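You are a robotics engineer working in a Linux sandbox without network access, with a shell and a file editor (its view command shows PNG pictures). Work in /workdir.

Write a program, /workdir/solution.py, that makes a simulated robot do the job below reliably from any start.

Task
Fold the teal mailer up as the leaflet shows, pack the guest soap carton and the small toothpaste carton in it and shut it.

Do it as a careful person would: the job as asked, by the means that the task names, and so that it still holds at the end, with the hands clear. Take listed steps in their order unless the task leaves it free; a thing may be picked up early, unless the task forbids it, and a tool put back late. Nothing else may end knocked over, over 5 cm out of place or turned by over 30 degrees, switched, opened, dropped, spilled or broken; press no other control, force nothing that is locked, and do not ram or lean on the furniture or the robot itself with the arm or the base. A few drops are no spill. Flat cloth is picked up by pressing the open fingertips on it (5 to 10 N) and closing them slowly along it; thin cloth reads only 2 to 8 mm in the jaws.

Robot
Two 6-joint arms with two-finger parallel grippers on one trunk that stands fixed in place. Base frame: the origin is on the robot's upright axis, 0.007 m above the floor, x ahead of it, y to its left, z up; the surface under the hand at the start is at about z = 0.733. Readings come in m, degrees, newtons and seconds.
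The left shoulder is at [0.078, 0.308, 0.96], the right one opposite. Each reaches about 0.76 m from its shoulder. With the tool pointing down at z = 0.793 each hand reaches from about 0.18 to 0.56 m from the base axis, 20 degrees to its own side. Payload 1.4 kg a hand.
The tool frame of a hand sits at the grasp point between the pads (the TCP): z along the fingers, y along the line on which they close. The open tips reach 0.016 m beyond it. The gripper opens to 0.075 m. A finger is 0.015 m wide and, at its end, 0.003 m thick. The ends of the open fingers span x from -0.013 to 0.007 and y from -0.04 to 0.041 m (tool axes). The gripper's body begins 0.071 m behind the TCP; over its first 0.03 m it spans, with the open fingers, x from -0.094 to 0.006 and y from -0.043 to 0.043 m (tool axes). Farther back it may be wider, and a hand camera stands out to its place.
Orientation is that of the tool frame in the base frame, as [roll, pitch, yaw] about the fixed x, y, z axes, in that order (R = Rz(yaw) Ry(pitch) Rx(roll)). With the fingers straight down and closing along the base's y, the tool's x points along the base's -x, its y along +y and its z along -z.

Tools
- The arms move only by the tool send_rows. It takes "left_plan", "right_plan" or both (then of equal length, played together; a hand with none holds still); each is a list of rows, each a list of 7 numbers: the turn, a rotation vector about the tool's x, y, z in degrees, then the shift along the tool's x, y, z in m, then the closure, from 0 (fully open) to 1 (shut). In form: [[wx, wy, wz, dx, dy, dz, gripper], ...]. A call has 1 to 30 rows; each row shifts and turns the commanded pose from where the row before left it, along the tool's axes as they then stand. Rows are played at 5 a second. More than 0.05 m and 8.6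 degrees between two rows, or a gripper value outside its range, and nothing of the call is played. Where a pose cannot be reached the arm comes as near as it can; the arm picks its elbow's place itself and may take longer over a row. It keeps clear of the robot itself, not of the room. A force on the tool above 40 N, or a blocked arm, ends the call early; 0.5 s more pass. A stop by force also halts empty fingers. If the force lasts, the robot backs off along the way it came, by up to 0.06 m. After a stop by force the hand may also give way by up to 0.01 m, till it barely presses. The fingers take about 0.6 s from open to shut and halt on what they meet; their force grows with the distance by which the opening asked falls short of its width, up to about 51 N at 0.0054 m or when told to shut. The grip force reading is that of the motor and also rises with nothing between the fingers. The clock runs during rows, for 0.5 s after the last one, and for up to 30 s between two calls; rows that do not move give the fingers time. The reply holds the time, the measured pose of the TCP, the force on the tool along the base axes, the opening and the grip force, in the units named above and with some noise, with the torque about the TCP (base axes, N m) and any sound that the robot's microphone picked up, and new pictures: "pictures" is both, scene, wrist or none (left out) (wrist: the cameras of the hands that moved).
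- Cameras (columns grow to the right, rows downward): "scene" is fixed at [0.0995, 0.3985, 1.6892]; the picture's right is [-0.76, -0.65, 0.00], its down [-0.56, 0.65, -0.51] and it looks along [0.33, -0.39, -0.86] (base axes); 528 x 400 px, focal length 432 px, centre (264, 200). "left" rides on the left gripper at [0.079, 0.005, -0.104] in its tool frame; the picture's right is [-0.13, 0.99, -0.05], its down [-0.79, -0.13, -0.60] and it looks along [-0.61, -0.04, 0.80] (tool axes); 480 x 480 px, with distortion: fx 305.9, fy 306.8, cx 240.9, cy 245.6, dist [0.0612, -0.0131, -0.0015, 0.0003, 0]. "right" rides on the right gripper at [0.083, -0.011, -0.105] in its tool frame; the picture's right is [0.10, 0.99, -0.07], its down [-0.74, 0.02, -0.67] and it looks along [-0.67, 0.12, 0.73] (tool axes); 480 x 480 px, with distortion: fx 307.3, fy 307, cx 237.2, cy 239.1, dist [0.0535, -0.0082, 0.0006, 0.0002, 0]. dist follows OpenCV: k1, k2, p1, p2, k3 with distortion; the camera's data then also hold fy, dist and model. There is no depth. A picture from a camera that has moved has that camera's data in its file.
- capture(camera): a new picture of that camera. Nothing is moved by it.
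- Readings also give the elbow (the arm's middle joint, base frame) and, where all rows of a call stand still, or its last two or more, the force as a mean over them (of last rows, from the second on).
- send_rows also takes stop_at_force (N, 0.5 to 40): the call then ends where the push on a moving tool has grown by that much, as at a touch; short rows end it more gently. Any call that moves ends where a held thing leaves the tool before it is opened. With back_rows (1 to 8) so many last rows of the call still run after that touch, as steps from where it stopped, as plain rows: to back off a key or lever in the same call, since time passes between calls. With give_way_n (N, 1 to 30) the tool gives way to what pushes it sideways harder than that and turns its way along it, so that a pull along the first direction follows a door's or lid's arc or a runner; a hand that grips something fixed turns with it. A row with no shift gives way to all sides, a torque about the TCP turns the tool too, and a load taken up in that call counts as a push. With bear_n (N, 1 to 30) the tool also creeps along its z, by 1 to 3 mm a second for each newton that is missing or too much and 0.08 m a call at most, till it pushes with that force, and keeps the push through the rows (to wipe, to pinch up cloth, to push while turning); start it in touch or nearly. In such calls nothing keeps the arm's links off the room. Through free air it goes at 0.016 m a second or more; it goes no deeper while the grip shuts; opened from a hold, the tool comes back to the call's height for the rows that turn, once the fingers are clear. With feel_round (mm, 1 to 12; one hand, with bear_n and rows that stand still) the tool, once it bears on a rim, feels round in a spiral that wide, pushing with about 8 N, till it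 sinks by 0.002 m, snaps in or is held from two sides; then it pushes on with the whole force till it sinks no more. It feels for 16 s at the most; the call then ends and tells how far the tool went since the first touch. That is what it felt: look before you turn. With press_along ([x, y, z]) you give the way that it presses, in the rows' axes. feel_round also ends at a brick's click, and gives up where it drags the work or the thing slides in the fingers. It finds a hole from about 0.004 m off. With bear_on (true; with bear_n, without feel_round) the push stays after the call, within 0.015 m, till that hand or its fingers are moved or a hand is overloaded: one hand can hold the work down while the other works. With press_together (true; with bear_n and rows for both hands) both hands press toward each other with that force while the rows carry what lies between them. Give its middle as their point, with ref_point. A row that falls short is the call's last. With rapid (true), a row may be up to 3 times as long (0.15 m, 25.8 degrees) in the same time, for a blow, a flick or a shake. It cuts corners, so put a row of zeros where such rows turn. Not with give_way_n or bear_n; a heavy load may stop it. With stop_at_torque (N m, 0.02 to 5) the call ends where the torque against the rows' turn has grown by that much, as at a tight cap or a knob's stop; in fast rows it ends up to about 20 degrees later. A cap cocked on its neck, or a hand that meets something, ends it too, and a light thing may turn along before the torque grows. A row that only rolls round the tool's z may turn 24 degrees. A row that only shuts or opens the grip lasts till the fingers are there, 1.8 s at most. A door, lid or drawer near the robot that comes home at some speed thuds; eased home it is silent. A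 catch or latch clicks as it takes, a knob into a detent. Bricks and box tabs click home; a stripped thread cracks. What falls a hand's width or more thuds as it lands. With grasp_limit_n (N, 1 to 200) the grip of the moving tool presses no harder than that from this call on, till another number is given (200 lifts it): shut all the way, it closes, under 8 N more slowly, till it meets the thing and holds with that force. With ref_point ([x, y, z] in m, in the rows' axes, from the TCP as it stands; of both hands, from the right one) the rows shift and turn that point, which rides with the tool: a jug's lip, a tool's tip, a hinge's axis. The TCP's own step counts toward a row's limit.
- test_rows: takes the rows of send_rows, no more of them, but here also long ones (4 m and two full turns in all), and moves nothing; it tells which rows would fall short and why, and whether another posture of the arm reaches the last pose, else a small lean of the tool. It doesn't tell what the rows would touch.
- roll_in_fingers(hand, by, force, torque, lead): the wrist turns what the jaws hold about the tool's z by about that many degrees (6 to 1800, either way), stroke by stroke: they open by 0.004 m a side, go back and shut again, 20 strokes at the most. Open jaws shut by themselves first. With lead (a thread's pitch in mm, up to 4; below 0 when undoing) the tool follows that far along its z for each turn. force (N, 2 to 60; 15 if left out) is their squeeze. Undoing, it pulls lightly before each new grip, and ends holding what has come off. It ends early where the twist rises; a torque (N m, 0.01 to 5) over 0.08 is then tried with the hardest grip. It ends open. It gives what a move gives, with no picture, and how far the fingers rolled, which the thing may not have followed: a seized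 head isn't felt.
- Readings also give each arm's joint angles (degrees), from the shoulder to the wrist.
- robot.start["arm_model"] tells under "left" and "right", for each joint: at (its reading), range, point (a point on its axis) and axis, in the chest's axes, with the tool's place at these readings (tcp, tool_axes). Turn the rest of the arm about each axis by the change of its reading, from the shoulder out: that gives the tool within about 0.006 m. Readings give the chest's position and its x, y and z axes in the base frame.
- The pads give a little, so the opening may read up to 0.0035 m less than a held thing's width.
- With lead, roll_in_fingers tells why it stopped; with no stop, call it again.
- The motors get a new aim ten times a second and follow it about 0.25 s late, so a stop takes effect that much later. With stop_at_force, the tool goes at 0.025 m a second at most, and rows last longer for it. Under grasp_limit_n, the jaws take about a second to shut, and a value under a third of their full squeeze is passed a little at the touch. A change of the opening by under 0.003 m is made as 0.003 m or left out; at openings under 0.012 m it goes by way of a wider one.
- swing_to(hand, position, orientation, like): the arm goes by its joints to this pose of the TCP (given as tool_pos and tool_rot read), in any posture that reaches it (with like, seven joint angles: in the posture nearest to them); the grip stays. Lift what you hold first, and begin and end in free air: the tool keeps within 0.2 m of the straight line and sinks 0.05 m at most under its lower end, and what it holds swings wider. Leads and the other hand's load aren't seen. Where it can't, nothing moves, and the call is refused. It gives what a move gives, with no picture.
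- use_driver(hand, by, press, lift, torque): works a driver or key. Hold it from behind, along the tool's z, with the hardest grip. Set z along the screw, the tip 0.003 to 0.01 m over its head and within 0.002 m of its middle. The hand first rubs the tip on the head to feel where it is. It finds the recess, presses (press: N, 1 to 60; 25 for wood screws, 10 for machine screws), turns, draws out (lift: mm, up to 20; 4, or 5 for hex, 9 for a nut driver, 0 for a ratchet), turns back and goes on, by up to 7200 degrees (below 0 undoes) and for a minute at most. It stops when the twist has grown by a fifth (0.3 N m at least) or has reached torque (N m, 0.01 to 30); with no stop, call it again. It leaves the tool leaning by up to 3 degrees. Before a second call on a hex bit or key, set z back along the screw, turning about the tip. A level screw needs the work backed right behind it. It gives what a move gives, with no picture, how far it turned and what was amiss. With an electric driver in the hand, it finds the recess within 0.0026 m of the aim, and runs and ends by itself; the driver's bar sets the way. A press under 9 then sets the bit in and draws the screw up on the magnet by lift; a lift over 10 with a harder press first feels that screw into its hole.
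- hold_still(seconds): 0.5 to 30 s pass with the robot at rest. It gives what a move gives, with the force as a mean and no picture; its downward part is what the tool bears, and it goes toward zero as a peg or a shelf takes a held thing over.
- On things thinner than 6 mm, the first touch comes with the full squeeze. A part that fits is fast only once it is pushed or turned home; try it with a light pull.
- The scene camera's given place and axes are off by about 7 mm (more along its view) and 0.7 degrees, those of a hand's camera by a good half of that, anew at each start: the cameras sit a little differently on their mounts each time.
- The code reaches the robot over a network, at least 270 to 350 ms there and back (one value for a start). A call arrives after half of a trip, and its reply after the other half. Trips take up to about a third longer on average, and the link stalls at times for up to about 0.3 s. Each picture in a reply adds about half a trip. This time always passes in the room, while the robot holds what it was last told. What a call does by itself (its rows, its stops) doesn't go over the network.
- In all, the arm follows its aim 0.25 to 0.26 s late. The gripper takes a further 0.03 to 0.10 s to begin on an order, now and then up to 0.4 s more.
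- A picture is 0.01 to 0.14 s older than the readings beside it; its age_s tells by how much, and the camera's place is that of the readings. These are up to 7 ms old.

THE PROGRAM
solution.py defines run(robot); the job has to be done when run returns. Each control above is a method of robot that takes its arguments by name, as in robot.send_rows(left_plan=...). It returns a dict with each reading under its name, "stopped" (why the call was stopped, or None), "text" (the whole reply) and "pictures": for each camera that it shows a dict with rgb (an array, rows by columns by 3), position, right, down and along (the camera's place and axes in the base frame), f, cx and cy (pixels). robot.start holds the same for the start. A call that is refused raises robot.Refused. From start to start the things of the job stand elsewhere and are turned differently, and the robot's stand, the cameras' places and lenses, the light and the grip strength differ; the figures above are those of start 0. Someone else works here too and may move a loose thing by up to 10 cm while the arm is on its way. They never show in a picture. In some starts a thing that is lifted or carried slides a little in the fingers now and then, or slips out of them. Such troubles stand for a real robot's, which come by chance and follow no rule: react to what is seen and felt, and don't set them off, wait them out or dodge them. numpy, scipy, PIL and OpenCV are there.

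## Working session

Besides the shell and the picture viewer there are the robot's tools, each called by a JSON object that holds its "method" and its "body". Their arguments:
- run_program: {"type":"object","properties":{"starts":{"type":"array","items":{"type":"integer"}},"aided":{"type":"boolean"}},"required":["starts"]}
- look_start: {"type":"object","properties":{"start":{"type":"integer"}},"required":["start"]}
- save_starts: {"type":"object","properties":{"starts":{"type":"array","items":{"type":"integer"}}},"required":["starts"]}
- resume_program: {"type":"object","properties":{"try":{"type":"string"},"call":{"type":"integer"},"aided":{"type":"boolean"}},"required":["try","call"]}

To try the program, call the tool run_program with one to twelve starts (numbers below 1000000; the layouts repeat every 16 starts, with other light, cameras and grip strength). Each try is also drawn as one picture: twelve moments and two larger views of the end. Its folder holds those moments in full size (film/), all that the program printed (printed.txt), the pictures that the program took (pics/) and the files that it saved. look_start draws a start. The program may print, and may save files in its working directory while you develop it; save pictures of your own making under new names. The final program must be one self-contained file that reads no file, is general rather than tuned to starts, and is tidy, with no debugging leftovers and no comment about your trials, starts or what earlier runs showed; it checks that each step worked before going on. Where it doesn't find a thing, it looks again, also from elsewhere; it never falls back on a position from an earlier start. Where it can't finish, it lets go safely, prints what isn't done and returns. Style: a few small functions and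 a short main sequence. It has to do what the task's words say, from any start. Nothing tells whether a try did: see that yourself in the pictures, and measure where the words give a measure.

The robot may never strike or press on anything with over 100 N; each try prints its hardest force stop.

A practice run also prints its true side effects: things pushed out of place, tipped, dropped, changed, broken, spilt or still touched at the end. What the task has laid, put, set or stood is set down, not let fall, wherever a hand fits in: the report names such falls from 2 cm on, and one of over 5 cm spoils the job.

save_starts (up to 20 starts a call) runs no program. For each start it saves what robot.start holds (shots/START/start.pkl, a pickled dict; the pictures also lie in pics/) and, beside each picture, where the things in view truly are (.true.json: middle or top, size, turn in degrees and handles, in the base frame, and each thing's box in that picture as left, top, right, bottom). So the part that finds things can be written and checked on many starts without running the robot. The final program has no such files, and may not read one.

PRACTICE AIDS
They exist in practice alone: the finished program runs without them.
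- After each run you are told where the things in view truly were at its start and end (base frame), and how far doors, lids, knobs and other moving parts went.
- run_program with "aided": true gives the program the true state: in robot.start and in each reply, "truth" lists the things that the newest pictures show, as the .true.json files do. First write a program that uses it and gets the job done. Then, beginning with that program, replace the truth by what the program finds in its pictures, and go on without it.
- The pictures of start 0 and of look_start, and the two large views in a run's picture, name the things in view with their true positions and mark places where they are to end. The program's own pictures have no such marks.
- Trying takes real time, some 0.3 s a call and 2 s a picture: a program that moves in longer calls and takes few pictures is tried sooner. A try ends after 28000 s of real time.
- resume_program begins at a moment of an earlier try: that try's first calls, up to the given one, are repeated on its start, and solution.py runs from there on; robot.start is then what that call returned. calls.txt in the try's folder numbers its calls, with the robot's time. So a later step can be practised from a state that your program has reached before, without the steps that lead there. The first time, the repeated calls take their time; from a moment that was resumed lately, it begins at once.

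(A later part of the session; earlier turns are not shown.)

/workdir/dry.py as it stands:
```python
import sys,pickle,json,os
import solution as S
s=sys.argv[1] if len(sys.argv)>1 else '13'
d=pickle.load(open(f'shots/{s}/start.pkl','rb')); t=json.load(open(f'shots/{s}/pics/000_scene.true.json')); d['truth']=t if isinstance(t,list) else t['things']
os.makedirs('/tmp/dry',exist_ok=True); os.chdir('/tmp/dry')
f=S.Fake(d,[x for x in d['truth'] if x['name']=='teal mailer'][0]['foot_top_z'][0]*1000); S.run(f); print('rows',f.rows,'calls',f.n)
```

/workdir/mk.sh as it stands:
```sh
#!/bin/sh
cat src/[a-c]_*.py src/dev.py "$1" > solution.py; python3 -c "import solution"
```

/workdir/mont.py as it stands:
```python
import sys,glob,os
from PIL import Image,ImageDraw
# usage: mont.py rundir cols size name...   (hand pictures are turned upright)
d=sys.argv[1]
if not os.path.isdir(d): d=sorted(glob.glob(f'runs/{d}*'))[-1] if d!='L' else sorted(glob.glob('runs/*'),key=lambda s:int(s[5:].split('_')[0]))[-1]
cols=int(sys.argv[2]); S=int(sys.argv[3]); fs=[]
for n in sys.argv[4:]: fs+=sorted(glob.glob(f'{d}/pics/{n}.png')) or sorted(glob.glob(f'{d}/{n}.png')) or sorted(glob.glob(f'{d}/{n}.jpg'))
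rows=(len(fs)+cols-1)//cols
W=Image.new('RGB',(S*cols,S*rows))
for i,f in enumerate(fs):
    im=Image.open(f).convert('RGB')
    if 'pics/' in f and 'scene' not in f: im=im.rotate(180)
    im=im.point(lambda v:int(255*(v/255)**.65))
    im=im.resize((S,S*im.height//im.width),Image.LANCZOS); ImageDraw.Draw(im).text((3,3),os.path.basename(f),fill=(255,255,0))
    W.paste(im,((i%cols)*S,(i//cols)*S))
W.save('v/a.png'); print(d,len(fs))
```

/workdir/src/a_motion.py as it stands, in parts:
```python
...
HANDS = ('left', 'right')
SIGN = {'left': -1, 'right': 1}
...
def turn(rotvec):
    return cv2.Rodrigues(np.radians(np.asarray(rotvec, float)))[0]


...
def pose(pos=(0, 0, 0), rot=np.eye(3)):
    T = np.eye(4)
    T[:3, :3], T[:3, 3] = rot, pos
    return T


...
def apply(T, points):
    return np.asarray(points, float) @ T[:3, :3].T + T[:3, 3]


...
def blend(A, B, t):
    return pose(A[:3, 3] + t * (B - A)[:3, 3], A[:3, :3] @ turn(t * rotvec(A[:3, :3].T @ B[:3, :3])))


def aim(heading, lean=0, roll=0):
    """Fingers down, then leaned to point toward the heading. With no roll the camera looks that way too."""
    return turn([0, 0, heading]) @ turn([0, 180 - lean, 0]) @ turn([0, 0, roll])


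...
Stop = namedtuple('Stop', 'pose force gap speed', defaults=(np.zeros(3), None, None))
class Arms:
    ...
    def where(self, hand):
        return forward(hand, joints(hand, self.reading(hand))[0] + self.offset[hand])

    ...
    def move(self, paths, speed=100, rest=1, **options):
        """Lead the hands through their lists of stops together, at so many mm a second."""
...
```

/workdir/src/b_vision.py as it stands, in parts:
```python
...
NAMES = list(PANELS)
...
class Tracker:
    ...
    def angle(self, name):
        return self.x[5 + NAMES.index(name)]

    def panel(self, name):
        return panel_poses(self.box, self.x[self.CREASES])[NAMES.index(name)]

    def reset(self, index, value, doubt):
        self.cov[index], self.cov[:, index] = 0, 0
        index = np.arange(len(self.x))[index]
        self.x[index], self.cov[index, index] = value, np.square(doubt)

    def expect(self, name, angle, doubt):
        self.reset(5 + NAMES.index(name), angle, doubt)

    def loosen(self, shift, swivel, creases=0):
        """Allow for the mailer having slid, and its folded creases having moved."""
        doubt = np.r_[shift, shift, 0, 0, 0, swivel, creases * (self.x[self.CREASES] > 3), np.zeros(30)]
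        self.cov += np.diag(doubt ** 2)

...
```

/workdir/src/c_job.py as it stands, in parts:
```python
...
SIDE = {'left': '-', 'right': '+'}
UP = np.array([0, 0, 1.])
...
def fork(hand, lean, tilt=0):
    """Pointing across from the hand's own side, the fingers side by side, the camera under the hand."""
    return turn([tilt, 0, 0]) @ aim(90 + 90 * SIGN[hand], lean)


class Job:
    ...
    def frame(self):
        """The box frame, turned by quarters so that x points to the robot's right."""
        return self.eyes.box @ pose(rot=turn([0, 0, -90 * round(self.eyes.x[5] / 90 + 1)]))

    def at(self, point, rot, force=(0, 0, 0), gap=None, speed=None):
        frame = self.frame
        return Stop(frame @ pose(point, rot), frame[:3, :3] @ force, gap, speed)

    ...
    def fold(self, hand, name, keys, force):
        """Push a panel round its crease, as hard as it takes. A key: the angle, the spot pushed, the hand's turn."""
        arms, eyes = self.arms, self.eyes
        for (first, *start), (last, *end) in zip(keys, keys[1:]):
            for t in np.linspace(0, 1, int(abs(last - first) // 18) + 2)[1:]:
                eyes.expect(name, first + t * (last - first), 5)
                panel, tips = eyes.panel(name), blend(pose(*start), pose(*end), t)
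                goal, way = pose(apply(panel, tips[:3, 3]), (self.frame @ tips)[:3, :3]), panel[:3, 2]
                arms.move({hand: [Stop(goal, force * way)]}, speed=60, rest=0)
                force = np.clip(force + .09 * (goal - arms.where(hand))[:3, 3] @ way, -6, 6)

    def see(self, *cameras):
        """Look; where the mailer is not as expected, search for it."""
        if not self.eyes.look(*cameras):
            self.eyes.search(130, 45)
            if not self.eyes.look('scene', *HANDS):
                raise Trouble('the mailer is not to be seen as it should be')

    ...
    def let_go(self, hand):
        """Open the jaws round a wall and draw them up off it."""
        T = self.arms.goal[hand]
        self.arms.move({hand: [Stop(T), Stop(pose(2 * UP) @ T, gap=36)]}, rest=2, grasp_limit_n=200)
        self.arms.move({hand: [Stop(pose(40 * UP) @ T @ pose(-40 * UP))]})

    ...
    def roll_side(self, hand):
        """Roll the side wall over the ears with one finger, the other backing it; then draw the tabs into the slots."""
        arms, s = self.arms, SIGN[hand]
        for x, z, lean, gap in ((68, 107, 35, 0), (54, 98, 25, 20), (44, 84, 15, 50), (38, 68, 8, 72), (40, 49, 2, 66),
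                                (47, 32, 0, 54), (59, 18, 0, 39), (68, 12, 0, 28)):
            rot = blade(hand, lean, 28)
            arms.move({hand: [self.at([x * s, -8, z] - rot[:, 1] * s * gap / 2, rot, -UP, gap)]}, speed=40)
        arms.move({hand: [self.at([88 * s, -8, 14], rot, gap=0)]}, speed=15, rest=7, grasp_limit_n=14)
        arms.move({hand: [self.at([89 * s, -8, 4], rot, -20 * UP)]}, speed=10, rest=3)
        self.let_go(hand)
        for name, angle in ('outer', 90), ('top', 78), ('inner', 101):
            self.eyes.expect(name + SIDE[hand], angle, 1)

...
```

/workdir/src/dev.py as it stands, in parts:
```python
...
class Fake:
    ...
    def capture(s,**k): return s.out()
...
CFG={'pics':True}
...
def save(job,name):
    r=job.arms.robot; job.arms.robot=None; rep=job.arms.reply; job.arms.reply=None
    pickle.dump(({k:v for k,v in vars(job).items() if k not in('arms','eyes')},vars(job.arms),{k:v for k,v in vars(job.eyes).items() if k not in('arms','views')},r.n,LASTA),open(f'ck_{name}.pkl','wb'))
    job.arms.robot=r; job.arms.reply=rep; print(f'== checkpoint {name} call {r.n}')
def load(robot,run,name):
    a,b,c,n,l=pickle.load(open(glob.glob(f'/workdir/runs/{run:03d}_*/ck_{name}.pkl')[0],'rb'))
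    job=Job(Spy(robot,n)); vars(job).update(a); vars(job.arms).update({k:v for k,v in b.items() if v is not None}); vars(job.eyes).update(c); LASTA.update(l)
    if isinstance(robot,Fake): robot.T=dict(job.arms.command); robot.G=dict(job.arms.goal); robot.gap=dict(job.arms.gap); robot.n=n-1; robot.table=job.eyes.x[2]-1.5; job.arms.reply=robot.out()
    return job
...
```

```bash
cd /workdir
python3 - <<'E'
s=open('src/c_job.py').read()
a=s.index("        arms.move({hand: [self.at([88 * s, -8, 14]"); b=s.index("        self.let_go(hand)\n        for name, angle")
s=s[:a]+"        arms.move({hand: [self.at([88 * s, -8, 14], rot, gap=0)]}, speed=15, rest=7)\n"+s[b:]
s=s.replace("('top', 78), ('inner', 101)","('top', 81), ('inner', 99)")
s+='''
    def at_lid(self, hand, out, ahead, gap):
        """A hand that points across at the upright lid, its jaws' middle so far ahead of it."""
        lid = self.eyes.panel('lid') @ pose([0, 170, 0], turn([-90, 0, 0]))
        return Stop(lid @ pose([out * SIGN[hand], -ahead, 0], fork(hand, 72)), gap=gap)

    def hold_lid(self, hand):
        self.arms.move({hand: [self.at_lid(hand, 165, 60, 60), self.at_lid(hand, 165, 0, 60)]}, speed=150, rest=2)
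        self.arms.move({hand: [self.at_lid(hand, 66, 0, 60), self.at_lid(hand, 66, 0, 0)]}, rest=5)

    def fold_flap(self, hand):
        """Crease the flap so that it stays short of a right angle: its spring is what keeps the lid shut."""
        arms, s = self.arms, SIGN[hand]
        spot, first, last = [20 * s, 270, -4], fork(hand, 60, -10), turn([0, 0, -25 * s]) @ fork(hand, 65)
        arms.move({hand: [self.at([170 * s, -30, 215], fork(hand, 60), gap=0), self.at([150 * s, 85, 225], first),
                          self.at([20 * s, 80, 215], first)]}, speed=150)
        self.fold(hand, 'flap', [(0, spot, first), (70, spot, fork(hand, 60)), (132, spot, last)], 2.5)
        arms.robot.hold_still(seconds=1)
        arms.move({hand: [self.at([20 * s, -25, 165], last), self.at([170 * s, -25, 150], last)]})
        self.eyes.expect('flap', 75, 8)

    def fold_wing(self, hand):
        """Push the wing round with one finger, and squeeze it flat on the lid; it springs back to over a right angle."""
        path = (160, 0, 0), (160, -25, 0), (122, -20, 0), (121, 8, 0), (110, 24, 4), (94, 20, 36), (78, 4, 70), (64, 2, 62), (54, 2, 40)
        for spot in path:
            self.arms.move({hand: [self.at_lid(hand, *spot)]}, speed=50)
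        self.arms.move({hand: [self.at_lid(hand, 50, 2, 0)]}, rest=12)
        self.eyes.expect('wing' + SIDE[hand], 175, 3)
'''
open('src/c_job.py','w').write(s)
E
cat > e20.py <<'E'
def view(job):
    job.arms.move({h:[job.at([190*s,-60,120],aim(90+55*s,35),gap=60)] for h,s in SIGN.items()},speed=150,rest=2); job.eyes.loosen(6,3,3); job.see('scene',*HANDS)
def main(robot):
    job=load(robot,49,'raisedleft'); arms=job.arms; eyes=job.eyes
    CFG['rep']=('hold_lid','fold_flap','fold_wing','fold')
    job.roll_side('left'); job.let_go('right'); view(job); save(job,'tray')
    job.hold_lid('left'); arms.robot.capture(camera='scene'); job.fold_flap('right'); save(job,'flap')
    job.fold_wing('right'); arms.robot.capture(camera='scene')
    arms.move({'left':[job.at_lid('left',66,0,40),job.at_lid('left',160,0,40)]})
    job.fold_wing('left')
    arms.move({h:[job.at_lid(h,52,8,50),job.at_lid(h,70,16,70),job.at_lid(h,120,16,70)] for h in HANDS},speed=50)
    for n in '+-': eyes.expect('wing'+n,100,6)
    view(job); save(job,'wings')
E
./mk.sh e20.py && python3 dry.py 12 | sed -n '/tray/,$p'
```

```text
== checkpoint tray call 245
== checkpoint flap call 259
  !! call 265 fold_wing r fing/wing+  -2 @2
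  !! call 268 fold_wing r body/wing+  -1 @2
  !! call 269 fold_wing r fing/wing+  -2 @12; r fing/lid  -2 @12
  !! call 277 fold_wing l fing/wing-  -2 @2
  !! call 280 fold_wing l body/wing-  -1 @2
  !! call 281 fold_wing l fing/wing-  -2 @12; l fing/lid  -2 @12
== checkpoint wings call 283
rows 282 calls 283
```

{"method": "resume_program", "body": {"try": "049_start12", "call": 231, "aided": true}}

```text
start 12: the program ran to its end; ended at 558 s after 58 calls; force stops 0; side effects: none; picture: runs/050_start12/film.png
truly, at the start (base frame, m): teal mailer middle [0.437, -0.099, 0.737], turned -102.0 degrees; guest soap carton middle [0.53, 0.239, 0.745], turned 87.0 degrees; teal mailer inside top [0.441, -0.099, 0.738], turned -102.0 degrees; small toothpaste carton middle [0.558, -0.36, 0.745], turned -51.0 degrees; teal mailer right inner wall middle [0.397, -0.289, 0.737], turned to 0.0 degrees (shut 90.0, open 0.0); teal mailer right wall top middle [0.404, -0.255, 0.737], turned to 0.0 degrees (shut 90.0, open 0.0); teal mailer right outer wall middle [0.411, -0.221, 0.737], turned to -0.0 degrees (shut 90.0, open 0.0); teal mailer right front ear middle [0.328, -0.193, 0.737], turned to -0.0 degrees (shut 90.0, open 0.0); teal mailer left inner wall middle [0.477, 0.091, 0.737], turned to 0.0 degrees (shut 90.0, open 0.0)
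truly, at the end (base frame, m): teal mailer middle [0.445, -0.009, 0.737], turned -97.0 degrees; guest soap carton middle [0.487, 0.284, 0.745], turned 27.0 degrees; teal mailer inside top [0.449, -0.009, 0.738], turned -97.0 degrees; small toothpaste carton middle [0.558, -0.36, 0.745], turned -51.0 degrees; teal mailer right wall top middle [0.434, -0.099, 0.801], turned to 81.9 degrees (shut 90.0, open 0.0); teal mailer left wall top middle [0.455, 0.081, 0.801], turned to 79.7 degrees (shut 90.0, open 0.0); teal mailer left front ear middle [0.423, 0.084, 0.768], turned to 89.5 degrees (shut 90.0, open 0.0); teal mailer right front ear middle [0.402, -0.095, 0.768], turned to 89.5 degrees (shut 90.0, open 0.0); teal mailer right lid wing middle [0.473, -0.09, 0.856], turned to 102.0 degrees (shut 90.0, open 0.0); teal mailer right outer wall middle [0.434, -0.102, 0.769], turned to 89.6 degrees (shut 90.0, open 0.0); teal mailer left outer wall middle [0.455, 0.084, 0.769], turned to 89.6 degrees (shut 90.0, open 0.0); teal mailer right inner wall middle [0.435, -0.095, 0.77], turned to 97.4 degrees (shut 90.0, open 0.0); teal mailer left inner wall middle [0.454, 0.077, 0.77], turned to 99.5 degrees (shut 90.0, open 0.0); teal mailer left lid wing middle [0.49, 0.065, 0.856], turned to 97.5 degrees (shut 90.0, open 0.0); teal mailer right back ear middle [0.466, -0.102, 0.768], turned to 89.5 degrees (shut 90.0, open 0.0); teal mailer left back ear middle [0.487, 0.077, 0.768], turned to 89.5 degrees (shut 90.0, open 0.0)
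truly, parts that move: teal mailer right inner wall turns from 90 (shut) to 0 (open) degrees: 0 at the start, 0 to 100.1 on the way, 97.4 at the end; teal mailer right wall top turns from 90 (shut) to 0 (open) degrees: 0 at the start, 0 to 99 on the way, 81.9 at the end; teal mailer right outer wall turns from 90 (shut) to 0 (open) degrees: -0 at the start, -0 to 90.4 on the way, 89.6 at the end; teal mailer right front ear turns from 90 (shut) to 0 (open) degrees: -0 at the start, -0 to 92.7 on the way, 89.5 at the end; teal mailer left inner wall turns from 90 (shut) to 0 (open) degrees: 0 at the start, 0 to 107.8 on the way, 99.5 at the end; teal mailer left back ear turns from 90 (shut) to 0 (open) degrees: 90.3 at the start, 88.7 to 91.9 on the way, 89.5 at the end; teal mailer left front ear turns from 90 (shut) to 0 (open) degrees: 89.4 at the start, 86.7 to 90.4 on the way, 89.5 at the end; teal mailer left outer wall turns from 90 (shut) to 0 (open) degrees: 0.5 at the start, 0.5 to 90.4 on the way, 89.6 at the end
8 lid=-1 [14  3  0]
252 fold_fl r w0 [ 13.6  76.3 209.9] F [2.1 0.3 2.2] flap=2 front=88 topL=79 [14  3  1]
253 fold r w0 [ 20.1  58.  208. ] F [ 0.1 -2.   0.4] flap=13 innerL=100 wingL=-0 [18 -1  0]
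254 fold r w0 [ 19.8  52.3 207.3] F [-0.4 -1.9 -0.7] flap=19 [18 -1  0]
255 fold r w0 [ 19.5  44.5 205.3] F [ 0.4 -2.6 -2. ] flap=29 [18 -2  0]
256 fold r w0 [ 19.2  41.3 203.3] F [ 0.3 -2.8 -3.8] flap=35 [18 -2  0]
257 fold r w0 [ 20.6  41.3 195.6] F [-1.  -1.7 -5.5] flap=46 [18 -2  0]
258 fold r w0 [ 21.6  44.2 188. ] F [-0.3 -1.3 -6.4] flap=56 [18 -2  0]
259 fold r w0 [ 23.6  51.5 181.9] F [-0.6 -0.3 -6.5] flap=64 [18 -2  0]
260 fold r w0 [ 24.7  62.5 175.4] F [-1.7  1.7 -7.4] flap=72 lid=0 [19 -3  2]
262 fold_fl r w0 [169.2 -25.9 147.1] F [ 2.  -1.7  1.7] flap=39 lid=-1 [18 -4  2]
== checkpoint flap call 262
263 fold_wi r w0 [159.1  63.9 110. ] F [ 1.1 -0.9  1.2] [18 -4  2]
264 fold_wi r w0 [159.   87.5 110. ] F [0.2 0.5 0.4] [18 -4  2]
265 fold_wi r w0 [118.5  81.2 107. ] F [1.2 0.4 0.8] [18 -3  2]
266 fold_wi r w0 [120.4  56.5 110.4] F [0.3 0.1 0.6] wingR=7 [17 -3  2]
267 fold_wi r w3 [114.4  48.  111.1] F [-1.3 -0.8  0.1] wingR=21 [16 -4  2]
268 fold_wi r w35 [104.7  58.5 109.1] F [-2.9 -1.9 -0.4] wingL=1 wingR=32 [11 -8  3]
269 fold_wi r w70 [ 84.   62.4 105.8] F [-0.9 -0.6  1.7] wingR=91 [10 -4  4]
270 fold_wi r w62 [ 65.4  59.5 109.7] F [-0.1  0.4  1.6] wingR=121 [10  2  3]
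271 fold_wi r w41 [ 55.7  53.8 106.6] F [-0.6  1.4  1.4] wingR=137 [10  4  2]
272 fold_wi r w6 [ 54.4  57.4 106. ] F [-1.2  0.9  1.5] wingR=172 [10  5  1]
275 fold_wi l w0 [-164.4   63.8  112.6] F [ 2.4  1.3 -1.9] wingL=-1 [2 8 1]
276 fold_wi l w0 [-157.6   86.8  113. ] F [-0.6  0.6  0.1] [2 9 1]
277 fold_wi l w0 [-119.7   80.6  106.5] F [-1.4 -0.5  1.3] wingL=0 [2 9 1]
278 fold_wi l w0 [-120.    58.   111.7] F [-1.3 -1.5  1. ] wingL=18 [-1  5  3]
279 fold_wi l w3 [-117.6   48.5  111.6] F [ 1.7 -2.5 -0.8] wingL=25 [-2 -2  3]
280 fold_wi l w36 [-103.9   53.   109.2] F [ 1.7 -2.9 -0.1] wingL=61 [-1 -8  4]
281 fold_wi l w70 [-81.8  58.8 108.3] F [ 0.4 -0.5  0.9] lid=1 wingL=112 [ 0 -2  4]
282 fold_wi l w62 [-63.9  55.9 107.2] F [-0.4  0.6  1.3] wingL=134 [0 1 3]
283 fold_wi l w40 [-55.   57.2 107.2] F [0.4 0.7 0.5] wingL=150 [-1  3  3]
284 fold_wi l w8 [-51.8  56.8 107.3] F [0.4 0.6 0.7] wingL=172 [2 3 3]
[289] look s93/114 l128/151 r148/190 [439   4 -95] err[-6 13  0] flap=42/nan topR=79/82 innerR=101/97 bearR=79/90 wingR=100/102 fearL=77/90 wingL=99/98
== checkpoint wings call 289
```

```bash
cd /workdir && head -c 1100 runs/050_start12/printed.txt
python3 mont.py 050 3 480 '0289*'
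```

```text
[248] look s135/156 l137/172 r124/163 [424   3 -92] err[-6 13  0] front=87/nan topR=78/82 innerR=101/98 outerL=88/90 topL=80/78 innerL=99/101 fearL=78/90
== checkpoint tray call 248
249 hold_li l w60 [-161.8   61.1  112.4] F [-1.3  0.1  0.8] bearL=90 bearR=90 fearL=90 fearR=90 innerL=101 innerR=98 outerL=90 outerR=90 topL=78 topR=82 wingL=-1 wingR=-1 [12  6  0]
250 hold_li l w2 [-62.5  57.3 111.2] F [-1.7 -0.   0.8] back=88 lid=-1 [14  3  0]
252 fold_fl r w0 [ 13.6  76.3 209.9] F [2.1 0.3 2.2] flap=2 front=88 topL=79 [14  3  1]
253 fold r w0 [ 20.1  58.  208. ] F [ 0.1 -2.   0.4] flap=13 innerL=100 wingL=-0 [18 -1  0]
254 fold r w0 [ 19.8  52.3 207.3] F [-0.4 -1.9 -0.7] flap=19 [18 -1  0]
255 fold r w0 [ 19.5  44.5 205.3] F [ 0.4 -2.6 -2. ] flap=29 [18 -2  0]
256 fold r w0 [ 19.2  41.3 203.3] F [ 0.3 -2.8 -3.8] flap=35 [18 -2  0]
257 fold r w0 [ 20.6  41.3 195.6] F [-1.  -1.7 -5.5] flap=46 [18 -2  0]
258 fold r w0 [ 21.6  44.2 188. ] F [-0.3 -1.3 -6.4] flap=56 [18 -2  0]
259 fold r w0 [ 23.6  51.5 181.9] F [-0.6 -0.3 -6.5] flap=64 [18 -2  0]
260 fold r w0 [ 24.7  62.5 175.4] F [-1.7 runs/050_start12 3
```

View /workdir/v/a.png

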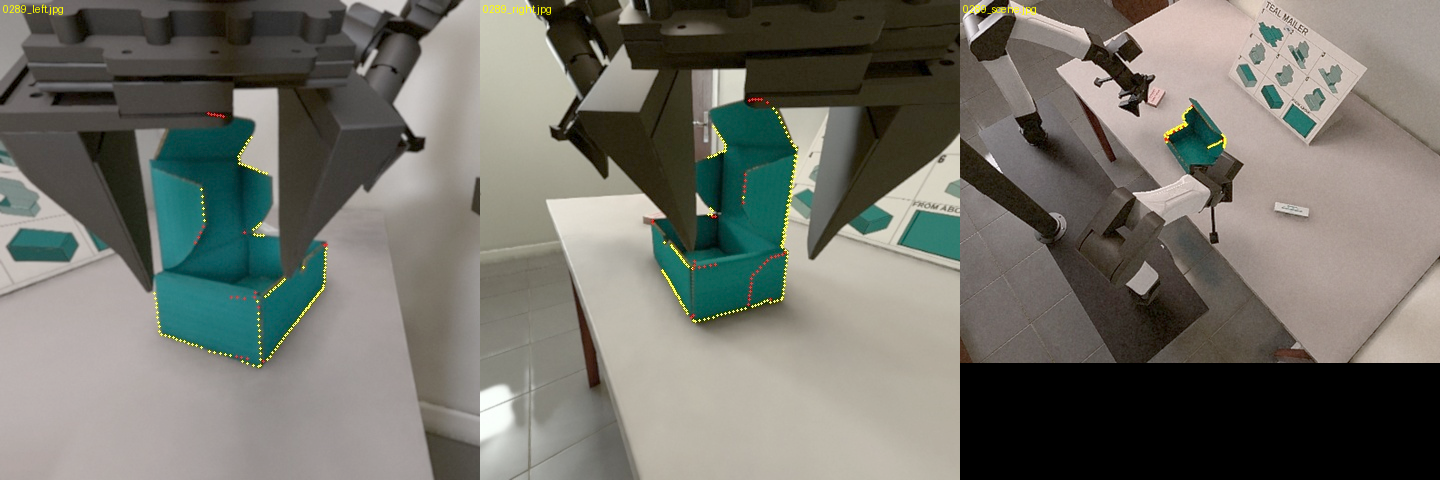

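```bash
cd /workdir && python3 - <<'E'
s=open('src/c_job.py').read()
a=s.index("        arms, eyes = self.arms, self.eyes\n        for (first, *start)"); b=s.index("    def see(")
s=s[:a]+'''        arms, eyes, force = self.arms, self.eyes, force * UP
        for (first, *start), (last, *end) in zip(keys, keys[1:]):
            for t in np.linspace(0, 1, int(abs(last - first) // 18) + 2)[1:]:
                eyes.expect(name, first + t * (last - first), 5)
                panel, tips = eyes.panel(name), blend(pose(*start), pose(*end), t)
                goal = pose(apply(panel, tips[:3, 3]), (self.frame @ tips)[:3, :3])
                arms.move({hand: [Stop(goal, panel[:3, :3] @ force)]}, speed=60, rest=0)
                behind = (goal - arms.where(hand))[:3, 3] @ panel[:3, :3]
                force = np.clip(force + behind * [.05, .05, .09], [-2, -2, -1], [2, 2, 7])

'''+s[b:]
s=s.replace("spot, first, last = [20 * s, 270, -4]","spot, first, last = [10 * s, 275, -4]").replace("self.at([20 * s, 80, 215], first)","self.at([10 * s, 80, 220], first)").replace("(132, spot, last)], 2.5)","(132, spot, last), (133, spot, last)], 3.5)")
s=s.replace("""        for name, angle in ('outer', 90), ('top', 81), ('inner', 99):
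            self.eyes.expect(name + SIDE[hand], angle, 1)
""","""        for name, angle in ('outer', 90), ('top', 81), ('inner', 99), ('front ear', 90), ('back ear', 90):
            self.eyes.expect(name + SIDE[hand], angle, 0)
""")
s+='''
    def tuck(self):
        """Lower the lid with one finger while another keeps the flap in; then press the lid home."""
        arms, eyes = self.arms, self.eyes

        def on(name, spot, rot, force=0):
            panel = eyes.panel(name)
            return Stop(pose(apply(panel, spot), self.frame[:3, :3] @ rot), force * panel[:3, 2], 0)

        def both(lid, flap, away, force):
            eyes.expect('lid', lid, 4)
            eyes.expect('flap', flap, 4)
            return {'left': [on('lid', [-12, 165, -away], fork('left', 50, lid / 3 - 40), lid / 15)],
                    'right': [on('flap', [12, 264, -away], fork('right', 50, lid * .6), force)]}

        flap = eyes.angle('flap')
        arms.move({'left': [self.at([-150, 95, 130], fork('left', 50, -20), gap=0)],
                   'right': [self.at([130, 20, 225], fork('right', 50), gap=0)]}, speed=150)
        for key in (0, flap, 25, 0), (0, flap, 4, .5), (8, 98, 4, 3), (20, 112, 4, 3.5), (35, 112, 4, 3.5), (48, 114, 4, 4), (58, 114, 4, 4), (67, 112, 4, 4):
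            arms.move(both(*key), speed=50)
        arms.move({'right': [self.at([20, -80, 90], fork('right', 50, 40)), self.at([150, -60, 110], fork('right', 45), gap=60)]})
        self.fold('left', 'lid', [(67, [-12, 165, -3], fork('left', 50, -18)), (92, [-12, 165, -3], fork('left', 40))], 4)
        arms.move({'left': [on('lid', [-12, 165, -3], fork('left', 40), 14)]}, rest=10)
        arms.move({'left': [on('lid', [-12, 165, -3], fork('left', 40)), on('lid', [-30, 165, -50], fork('left', 40))]}, speed=40, rest=5)
'''
open('src/c_job.py','w').write(s)
s=open('src/b_vision.py').read()
s=s.replace("""    def expect(self, name, angle, doubt):
        self.reset(5 + NAMES.index(name), angle, doubt)
""","""    def expect(self, name, angle, doubt):
        \"\"\"Take a crease to be at an angle; with no doubt it is fixed there.\"\"\"
        self.reset(5 + NAMES.index(name), angle, doubt + .05)
""")
s=s.replace("creases * (self.x[self.CREASES] > 3)","creases * (self.cov.diagonal()[self.CREASES] > .003)").replace("and its folded creases having moved","and its loose creases having moved")
open('src/b_vision.py','w').write(s)
E
cat > e20.py <<'E'
def view(job):
    job.arms.move({h:[job.at([190*s,-60,120],aim(90+55*s,35),gap=60)] for h,s in SIGN.items()},speed=150,rest=2); job.eyes.loosen(6,3,3); job.see('scene',*HANDS)
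def main(robot):
    job=load(robot,50,'tray'); arms=job.arms; eyes=job.eyes
    for s in '+-':
        for name, angle in ('outer', 90), ('top', 81), ('inner', 99), ('front ear', 90), ('back ear', 90): eyes.expect(name+s,angle,0)
    CFG['rep']=('fold','tuck')
    job.hold_lid('left'); arms.robot.capture(camera='scene'); job.fold_flap('right'); save(job,'flap')
    job.fold_wing('right')
    arms.move({'left':[job.at_lid('left',66,0,40),job.at_lid('left',160,0,40)]})
    job.fold_wing('left')
    arms.move({h:[job.at_lid(h,52,8,50),job.at_lid(h,70,16,70),job.at_lid(h,120,16,70)] for h in HANDS},speed=50)
    for n in '+-': eyes.expect('wing'+n,100,6)
    view(job); save(job,'wings')
    job.tuck(); eyes.expect('flap',90,0); eyes.expect('lid',88,5); view(job); save(job,'shut')
E
./mk.sh e20.py && python3 dry.py 12
```

```text
== checkpoint flap call 263
  !! call 269 fold_wing r fing/wing+  -2 @2
  !! call 272 fold_wing r body/wing+  -1 @2
  !! call 273 fold_wing r fing/wing+  -2 @12; r fing/lid  -2 @12
  !! call 280 fold_wing l fing/wing-  -2 @2
  !! call 283 fold_wing l body/wing-  -1 @2
  !! call 284 fold_wing l fing/wing-  -2 @12; l fing/lid  -2 @12
== checkpoint wings call 286
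EXC Trouble('the left hand cannot reach [511. 153. 867.] [-5. 68. 30. 94. 50. 81.]') [('main', 978), ('tuck', 781), ('_dev_move', 953), ('move', 187), ('_logged', 897), ('row', 158)]
rows 207 calls 286
```

```bash
cd /workdir && python3 - <<'E'
s=open('src/c_job.py').read()
s=s.replace("[-12, 165, -away], fork('left', 50, lid / 3 - 40), lid / 15)","[-12, 165, min(lid - 24, -4)], fork('left', 45, -12), lid / 15)")
s=s.replace("[-150, 95, 130], fork('left', 50, -20)","[-150, 85, 130], fork('left', 45, -12)").replace("fork('left', 50, -18)","fork('left', 45, -12)")
open('src/c_job.py','w').write(s)
E
./mk.sh e20.py && python3 dry.py 12 | sed -n '/wings/,$p'
```

```text
== checkpoint wings call 286
EXC Trouble('the left hand cannot reach [515. 149. 867.] [-6. 62. 38. 87. 46. 84.]') [('main', 978), ('tuck', 781), ('_dev_move', 953), ('move', 187), ('_logged', 897), ('row', 158)]
rows 207 calls 286
```

```bash
cd /workdir && python3 - <<'E'
s=open('src/c_job.py').read()
s=s.replace("[-12, 165, min(lid - 24, -4)], fork('left', 45, -12), lid / 15)","[-12, 165, min(lid - 32, -4)], fork('left', 45), lid / 15)")
s=s.replace("fork('left', 45, -12)","fork('left', 45)")
open('src/c_job.py','w').write(s)
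E
./mk.sh e20.py && python3 dry.py 12 | sed -n '/wings/,$p'
```

```text
== checkpoint wings call 286
  !! call 288 tuck l body/flap  -7 @15; arms baseb-tip -6 @14; l body/lid  -4 @14
== checkpoint shut call 301
rows 321 calls 301
```

```bash
cd /workdir && python3 - <<'E'
s=open('src/c_job.py').read()
a=s.index("    def tuck(")
s=s[:a]+s[a:].replace("[-12, 165","[-32, 165").replace("fork('left', 45)","fork('left', 57)").replace("[12, 264","[6, 264")
open('src/c_job.py','w').write(s)
E
./mk.sh e20.py && python3 dry.py 12 | sed -n '/wings/,$p'
```

```text
== checkpoint wings call 286
== checkpoint shut call 301
rows 323 calls 301
```

{"method": "resume_program", "body": {"try": "050_start12", "call": 248, "aided": true}}

```text
start 12: the program ran to its end; ended at 598 s after 63 calls; force stops 0; side effects: none; picture: runs/051_start12/film.png
truly, at the start (base frame, m): teal mailer middle [0.437, -0.099, 0.737], turned -102.0 degrees; guest soap carton middle [0.53, 0.239, 0.745], turned 87.0 degrees; teal mailer inside top [0.441, -0.099, 0.738], turned -102.0 degrees; small toothpaste carton middle [0.558, -0.36, 0.745], turned -51.0 degrees; teal mailer right inner wall middle [0.397, -0.289, 0.737], turned to 0.0 degrees (shut 90.0, open 0.0); teal mailer right wall top middle [0.404, -0.255, 0.737], turned to 0.0 degrees (shut 90.0, open 0.0); teal mailer right outer wall middle [0.411, -0.221, 0.737], turned to -0.0 degrees (shut 90.0, open 0.0); teal mailer right front ear middle [0.328, -0.193, 0.737], turned to -0.0 degrees (shut 90.0, open 0.0); teal mailer left inner wall middle [0.477, 0.091, 0.737], turned to 0.0 degrees (shut 90.0, open 0.0)
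truly, at the end (base frame, m): teal mailer middle [0.344, -0.073, 0.737], turned -109.0 degrees; guest soap carton middle [0.487, 0.284, 0.745], turned 27.0 degrees; teal mailer inside top [0.348, -0.075, 0.738], turned -109.0 degrees; small toothpaste carton middle [0.558, -0.36, 0.745], turned -51.0 degrees; teal mailer right lid wing middle [0.322, -0.148, 0.829], turned to 101.8 degrees (shut 90.0, open 0.0); teal mailer right wall top middle [0.315, -0.159, 0.801], turned to 81.9 degrees (shut 90.0, open 0.0); teal mailer right outer wall middle [0.314, -0.162, 0.769], turned to 89.6 degrees (shut 90.0, open 0.0); teal mailer right inner wall middle [0.317, -0.155, 0.77], turned to 97.4 degrees (shut 90.0, open 0.0); teal mailer lid middle [0.364, -0.08, 0.843], turned to 37.8 degrees (shut 90.0, open 0.0); teal mailer back wall middle [0.397, -0.091, 0.769], turned to 91.2 degrees (shut 90.0, open 0.0); teal mailer tuck flap middle [0.304, -0.06, 0.885], turned to 51.9 degrees (shut 90.0, open 0.0); teal mailer left wall top middle [0.373, 0.012, 0.801], turned to 80.0 degrees (shut 90.0, open 0.0); teal mailer left lid wing middle [0.372, 0.001, 0.828], turned to 96.8 degrees (shut 90.0, open 0.0); teal mailer front wall middle [0.29, -0.055, 0.768], turned to 88.1 degrees (shut 90.0, open 0.0); teal mailer left outer wall middle [0.374, 0.015, 0.769], turned to 89.6 degrees (shut 90.0, open 0.0)
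truly, parts that move: teal mailer right inner wall turns from 90 (shut) to 0 (open) degrees: 0 at the start, 0 to 98.9 on the way, 97.4 at the end; teal mailer right wall top turns from 90 (shut) to 0 (open) degrees: 0 at the start, 0 to 81.9 on the way, 81.9 at the end; teal mailer right outer wall turns from 90 (shut) to 0 (open) degrees: -0 at the start, -0 to 90.4 on the way, 89.6 at the end; teal mailer right front ear turns from 90 (shut) to 0 (open) degrees: -0 at the start, -0 to 89.9 on the way, 89.5 at the end; teal mailer left inner wall turns from 90 (shut) to 0 (open) degrees: 0 at the start, 0 to 107.8 on the way, 99.2 at the end; teal mailer right back ear turns from 90 (shut) to 0 (open) degrees: 89.6 at the start, 89.5 to 89.9 on the way, 89.5 at the end; teal mailer left wall top turns from 90 (shut) to 0 (open) degrees: 10.5 at the start, 10.5 to 98.8 on the way, 80 at the end; teal mailer left lid wing turns from 90 (shut) to 0 (open) degrees: -1.1 at the start, -1.3 to 172 on the way, 96.8 at the end
253 fold r w0 [  9.   53.6 211.9] F [-0.1 -2.2 -0.1] back=88 bearL=90 fearL=90 flap=15 front=88 innerL=100 lid=-1 outerL=90 topL=79 topR=82 wingR=-1 [19  0  0]
254 fold r w0 [  8.5  47.8 210.7] F [ 0.8 -3.  -0.2] flap=22 [19  0  0]
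255 fold r w0 [  8.6  43.8 209.6] F [-0.  -3.1 -2.4] flap=28 [19  0  0]
256 fold r w0 [  8.6  39.2 206.9] F [ 0.1 -3.5 -4.7] flap=34 [19  0  0]
257 fold r w0 [  9.2  25.7 187. ] F [ 0.8 -2.4 -4.6] flap=79 [19 -1  0]
258 fold r w0 [ 26.2  -5.9 132. ] F [-0.4  1.  -0. ] flap=53 innerR=98 lid=-0 outerR=90 [18  0  1]
259 fold r w0 [ 16.   15.8 139.3] F [1.2 0.1 1.8] flap=41 [17  1  2]
260 fold r w0 [ 10.4  29.2 143.1] F [0.7 0.4 1.1] flap=34 [17  1  2]
261 fold r w0 [ 10.   31.4 144.7] F [ 1.3 -0.6  1.6] flap=32 [17  1  2]
== checkpoint flap call 263
[289] look s77/118 l137/170 r161/182 [436   3 -92] err[-4 14  0] back=89/nan flap=45/nan topR=81/82 bearR=90/90 wingR=100/102 fearL=90/90 wingL=99/97
== checkpoint wings call 289
290 tuck r w0 [130.7  21.9 222.9] F [ 0.1 -0.3  0.7] flap=40 wingL=97 wingR=102 [13  4  0]
291 tuck r w0 [  3.6  51.2 213. ] F [ 1.2 -0.2  1.9] bearR=90 [15  5  0]
292 tuck r w0 [  4.6  35.2 196.6] F [ 1.2 -0.5  1.8] flap=49 lid=3 [15  5  0]
293 tuck r w0 [  0.4  19.6 177.2] F [ 0.9 -0.4 -2.4] back=91 flap=53 lid=9 topL=80 [ 15 -11   0]
294 tuck r w0 [ -3.4  18.4 176.6] F [ 0.2  0.4 -5.1] [ 15 -11   0]
295 tuck r w0 [-12.2  -4.1 169.2] F [-0.   2.8 -6.2] lid=23 [ 15 -11   0]
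296 tuck r w0 [-21.9 -11.1 164.7] F [ 1.9  3.  -6.3] lid=27 [ 15 -11   0]
297 tuck r w0 [ -0.2 -20.  114.7] F [ 2.1 -0.4 -1.4] lid=56 [ 18 -13   0]
298 tuck r w0 [  7.5 -26.4  88.8] F [ 2.6 -2.6  2.3] lid=72 [ 18 -14   0]
299 tuck r w60 [148.9 -54.  109.2] F [-0.1 -0.3 -0.3] lid=40 [ 79 -86   0]
300 fold l w0 [-37.7  -4.7  60.1] F [-0.9  0.2  0.1] [ 79 -87   0]
301 fold l w0 [-31.5  10.3  60.4] F [-1.2  0.1  0.6] [ 79 -88   0]
302 tuck l w0 [-62.7 -21.5  16.7] F [-0.2  0.  -0.2] [ 79 -87   0]
303 tuck l w0 [-33.5  11.7 107.6] F [-0.2 -0.6  2.8] [ 79 -88   0]
[307] look FAILED s0/102 l0/163 r1/136 [436   3 -92] err[92 76  0] lid=88/38 flap=90/52
[311] look FAILED s27/87 l8/162 r7/120 [ 336  -47 -112] err[-8 26  0] lid=88/38 flap=90/52
EXC Trouble('the mailer is not to be seen as it should be') [('main', 978), ('view', 965), ('see', 625)]
```

```bash
cd /workdir && ls && wc -l src/*
```

```text
bot0.py
cal13.pkl
crop.py
dry.py
e0.py
e1.py
e10.py
e11.py
e12.py
e13.py
e14.py
e15.py
e16.py
e17.py
e18.py
e19.py
e2.py
e20.py
e3.py
e4.py
e5.py
e6.py
e7.py
e8.py
e9.py
geo.py
kin.py
kin0.py
lib0.py
mk.sh
model.py
mont.py
pics
plot.py
rect.py
relook.py
runs
shots
solution.py
src
start0
t1.py
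t10.py
t11.py
t2.py
t3.py
t4.py
t5.py
t6.py
t7.py
t7b.py
t8.py
t9.py
v
  189 src/a_motion.py
  332 src/b_vision.py
  267 src/c_job.py
  175 src/dev.py
  963 total
```

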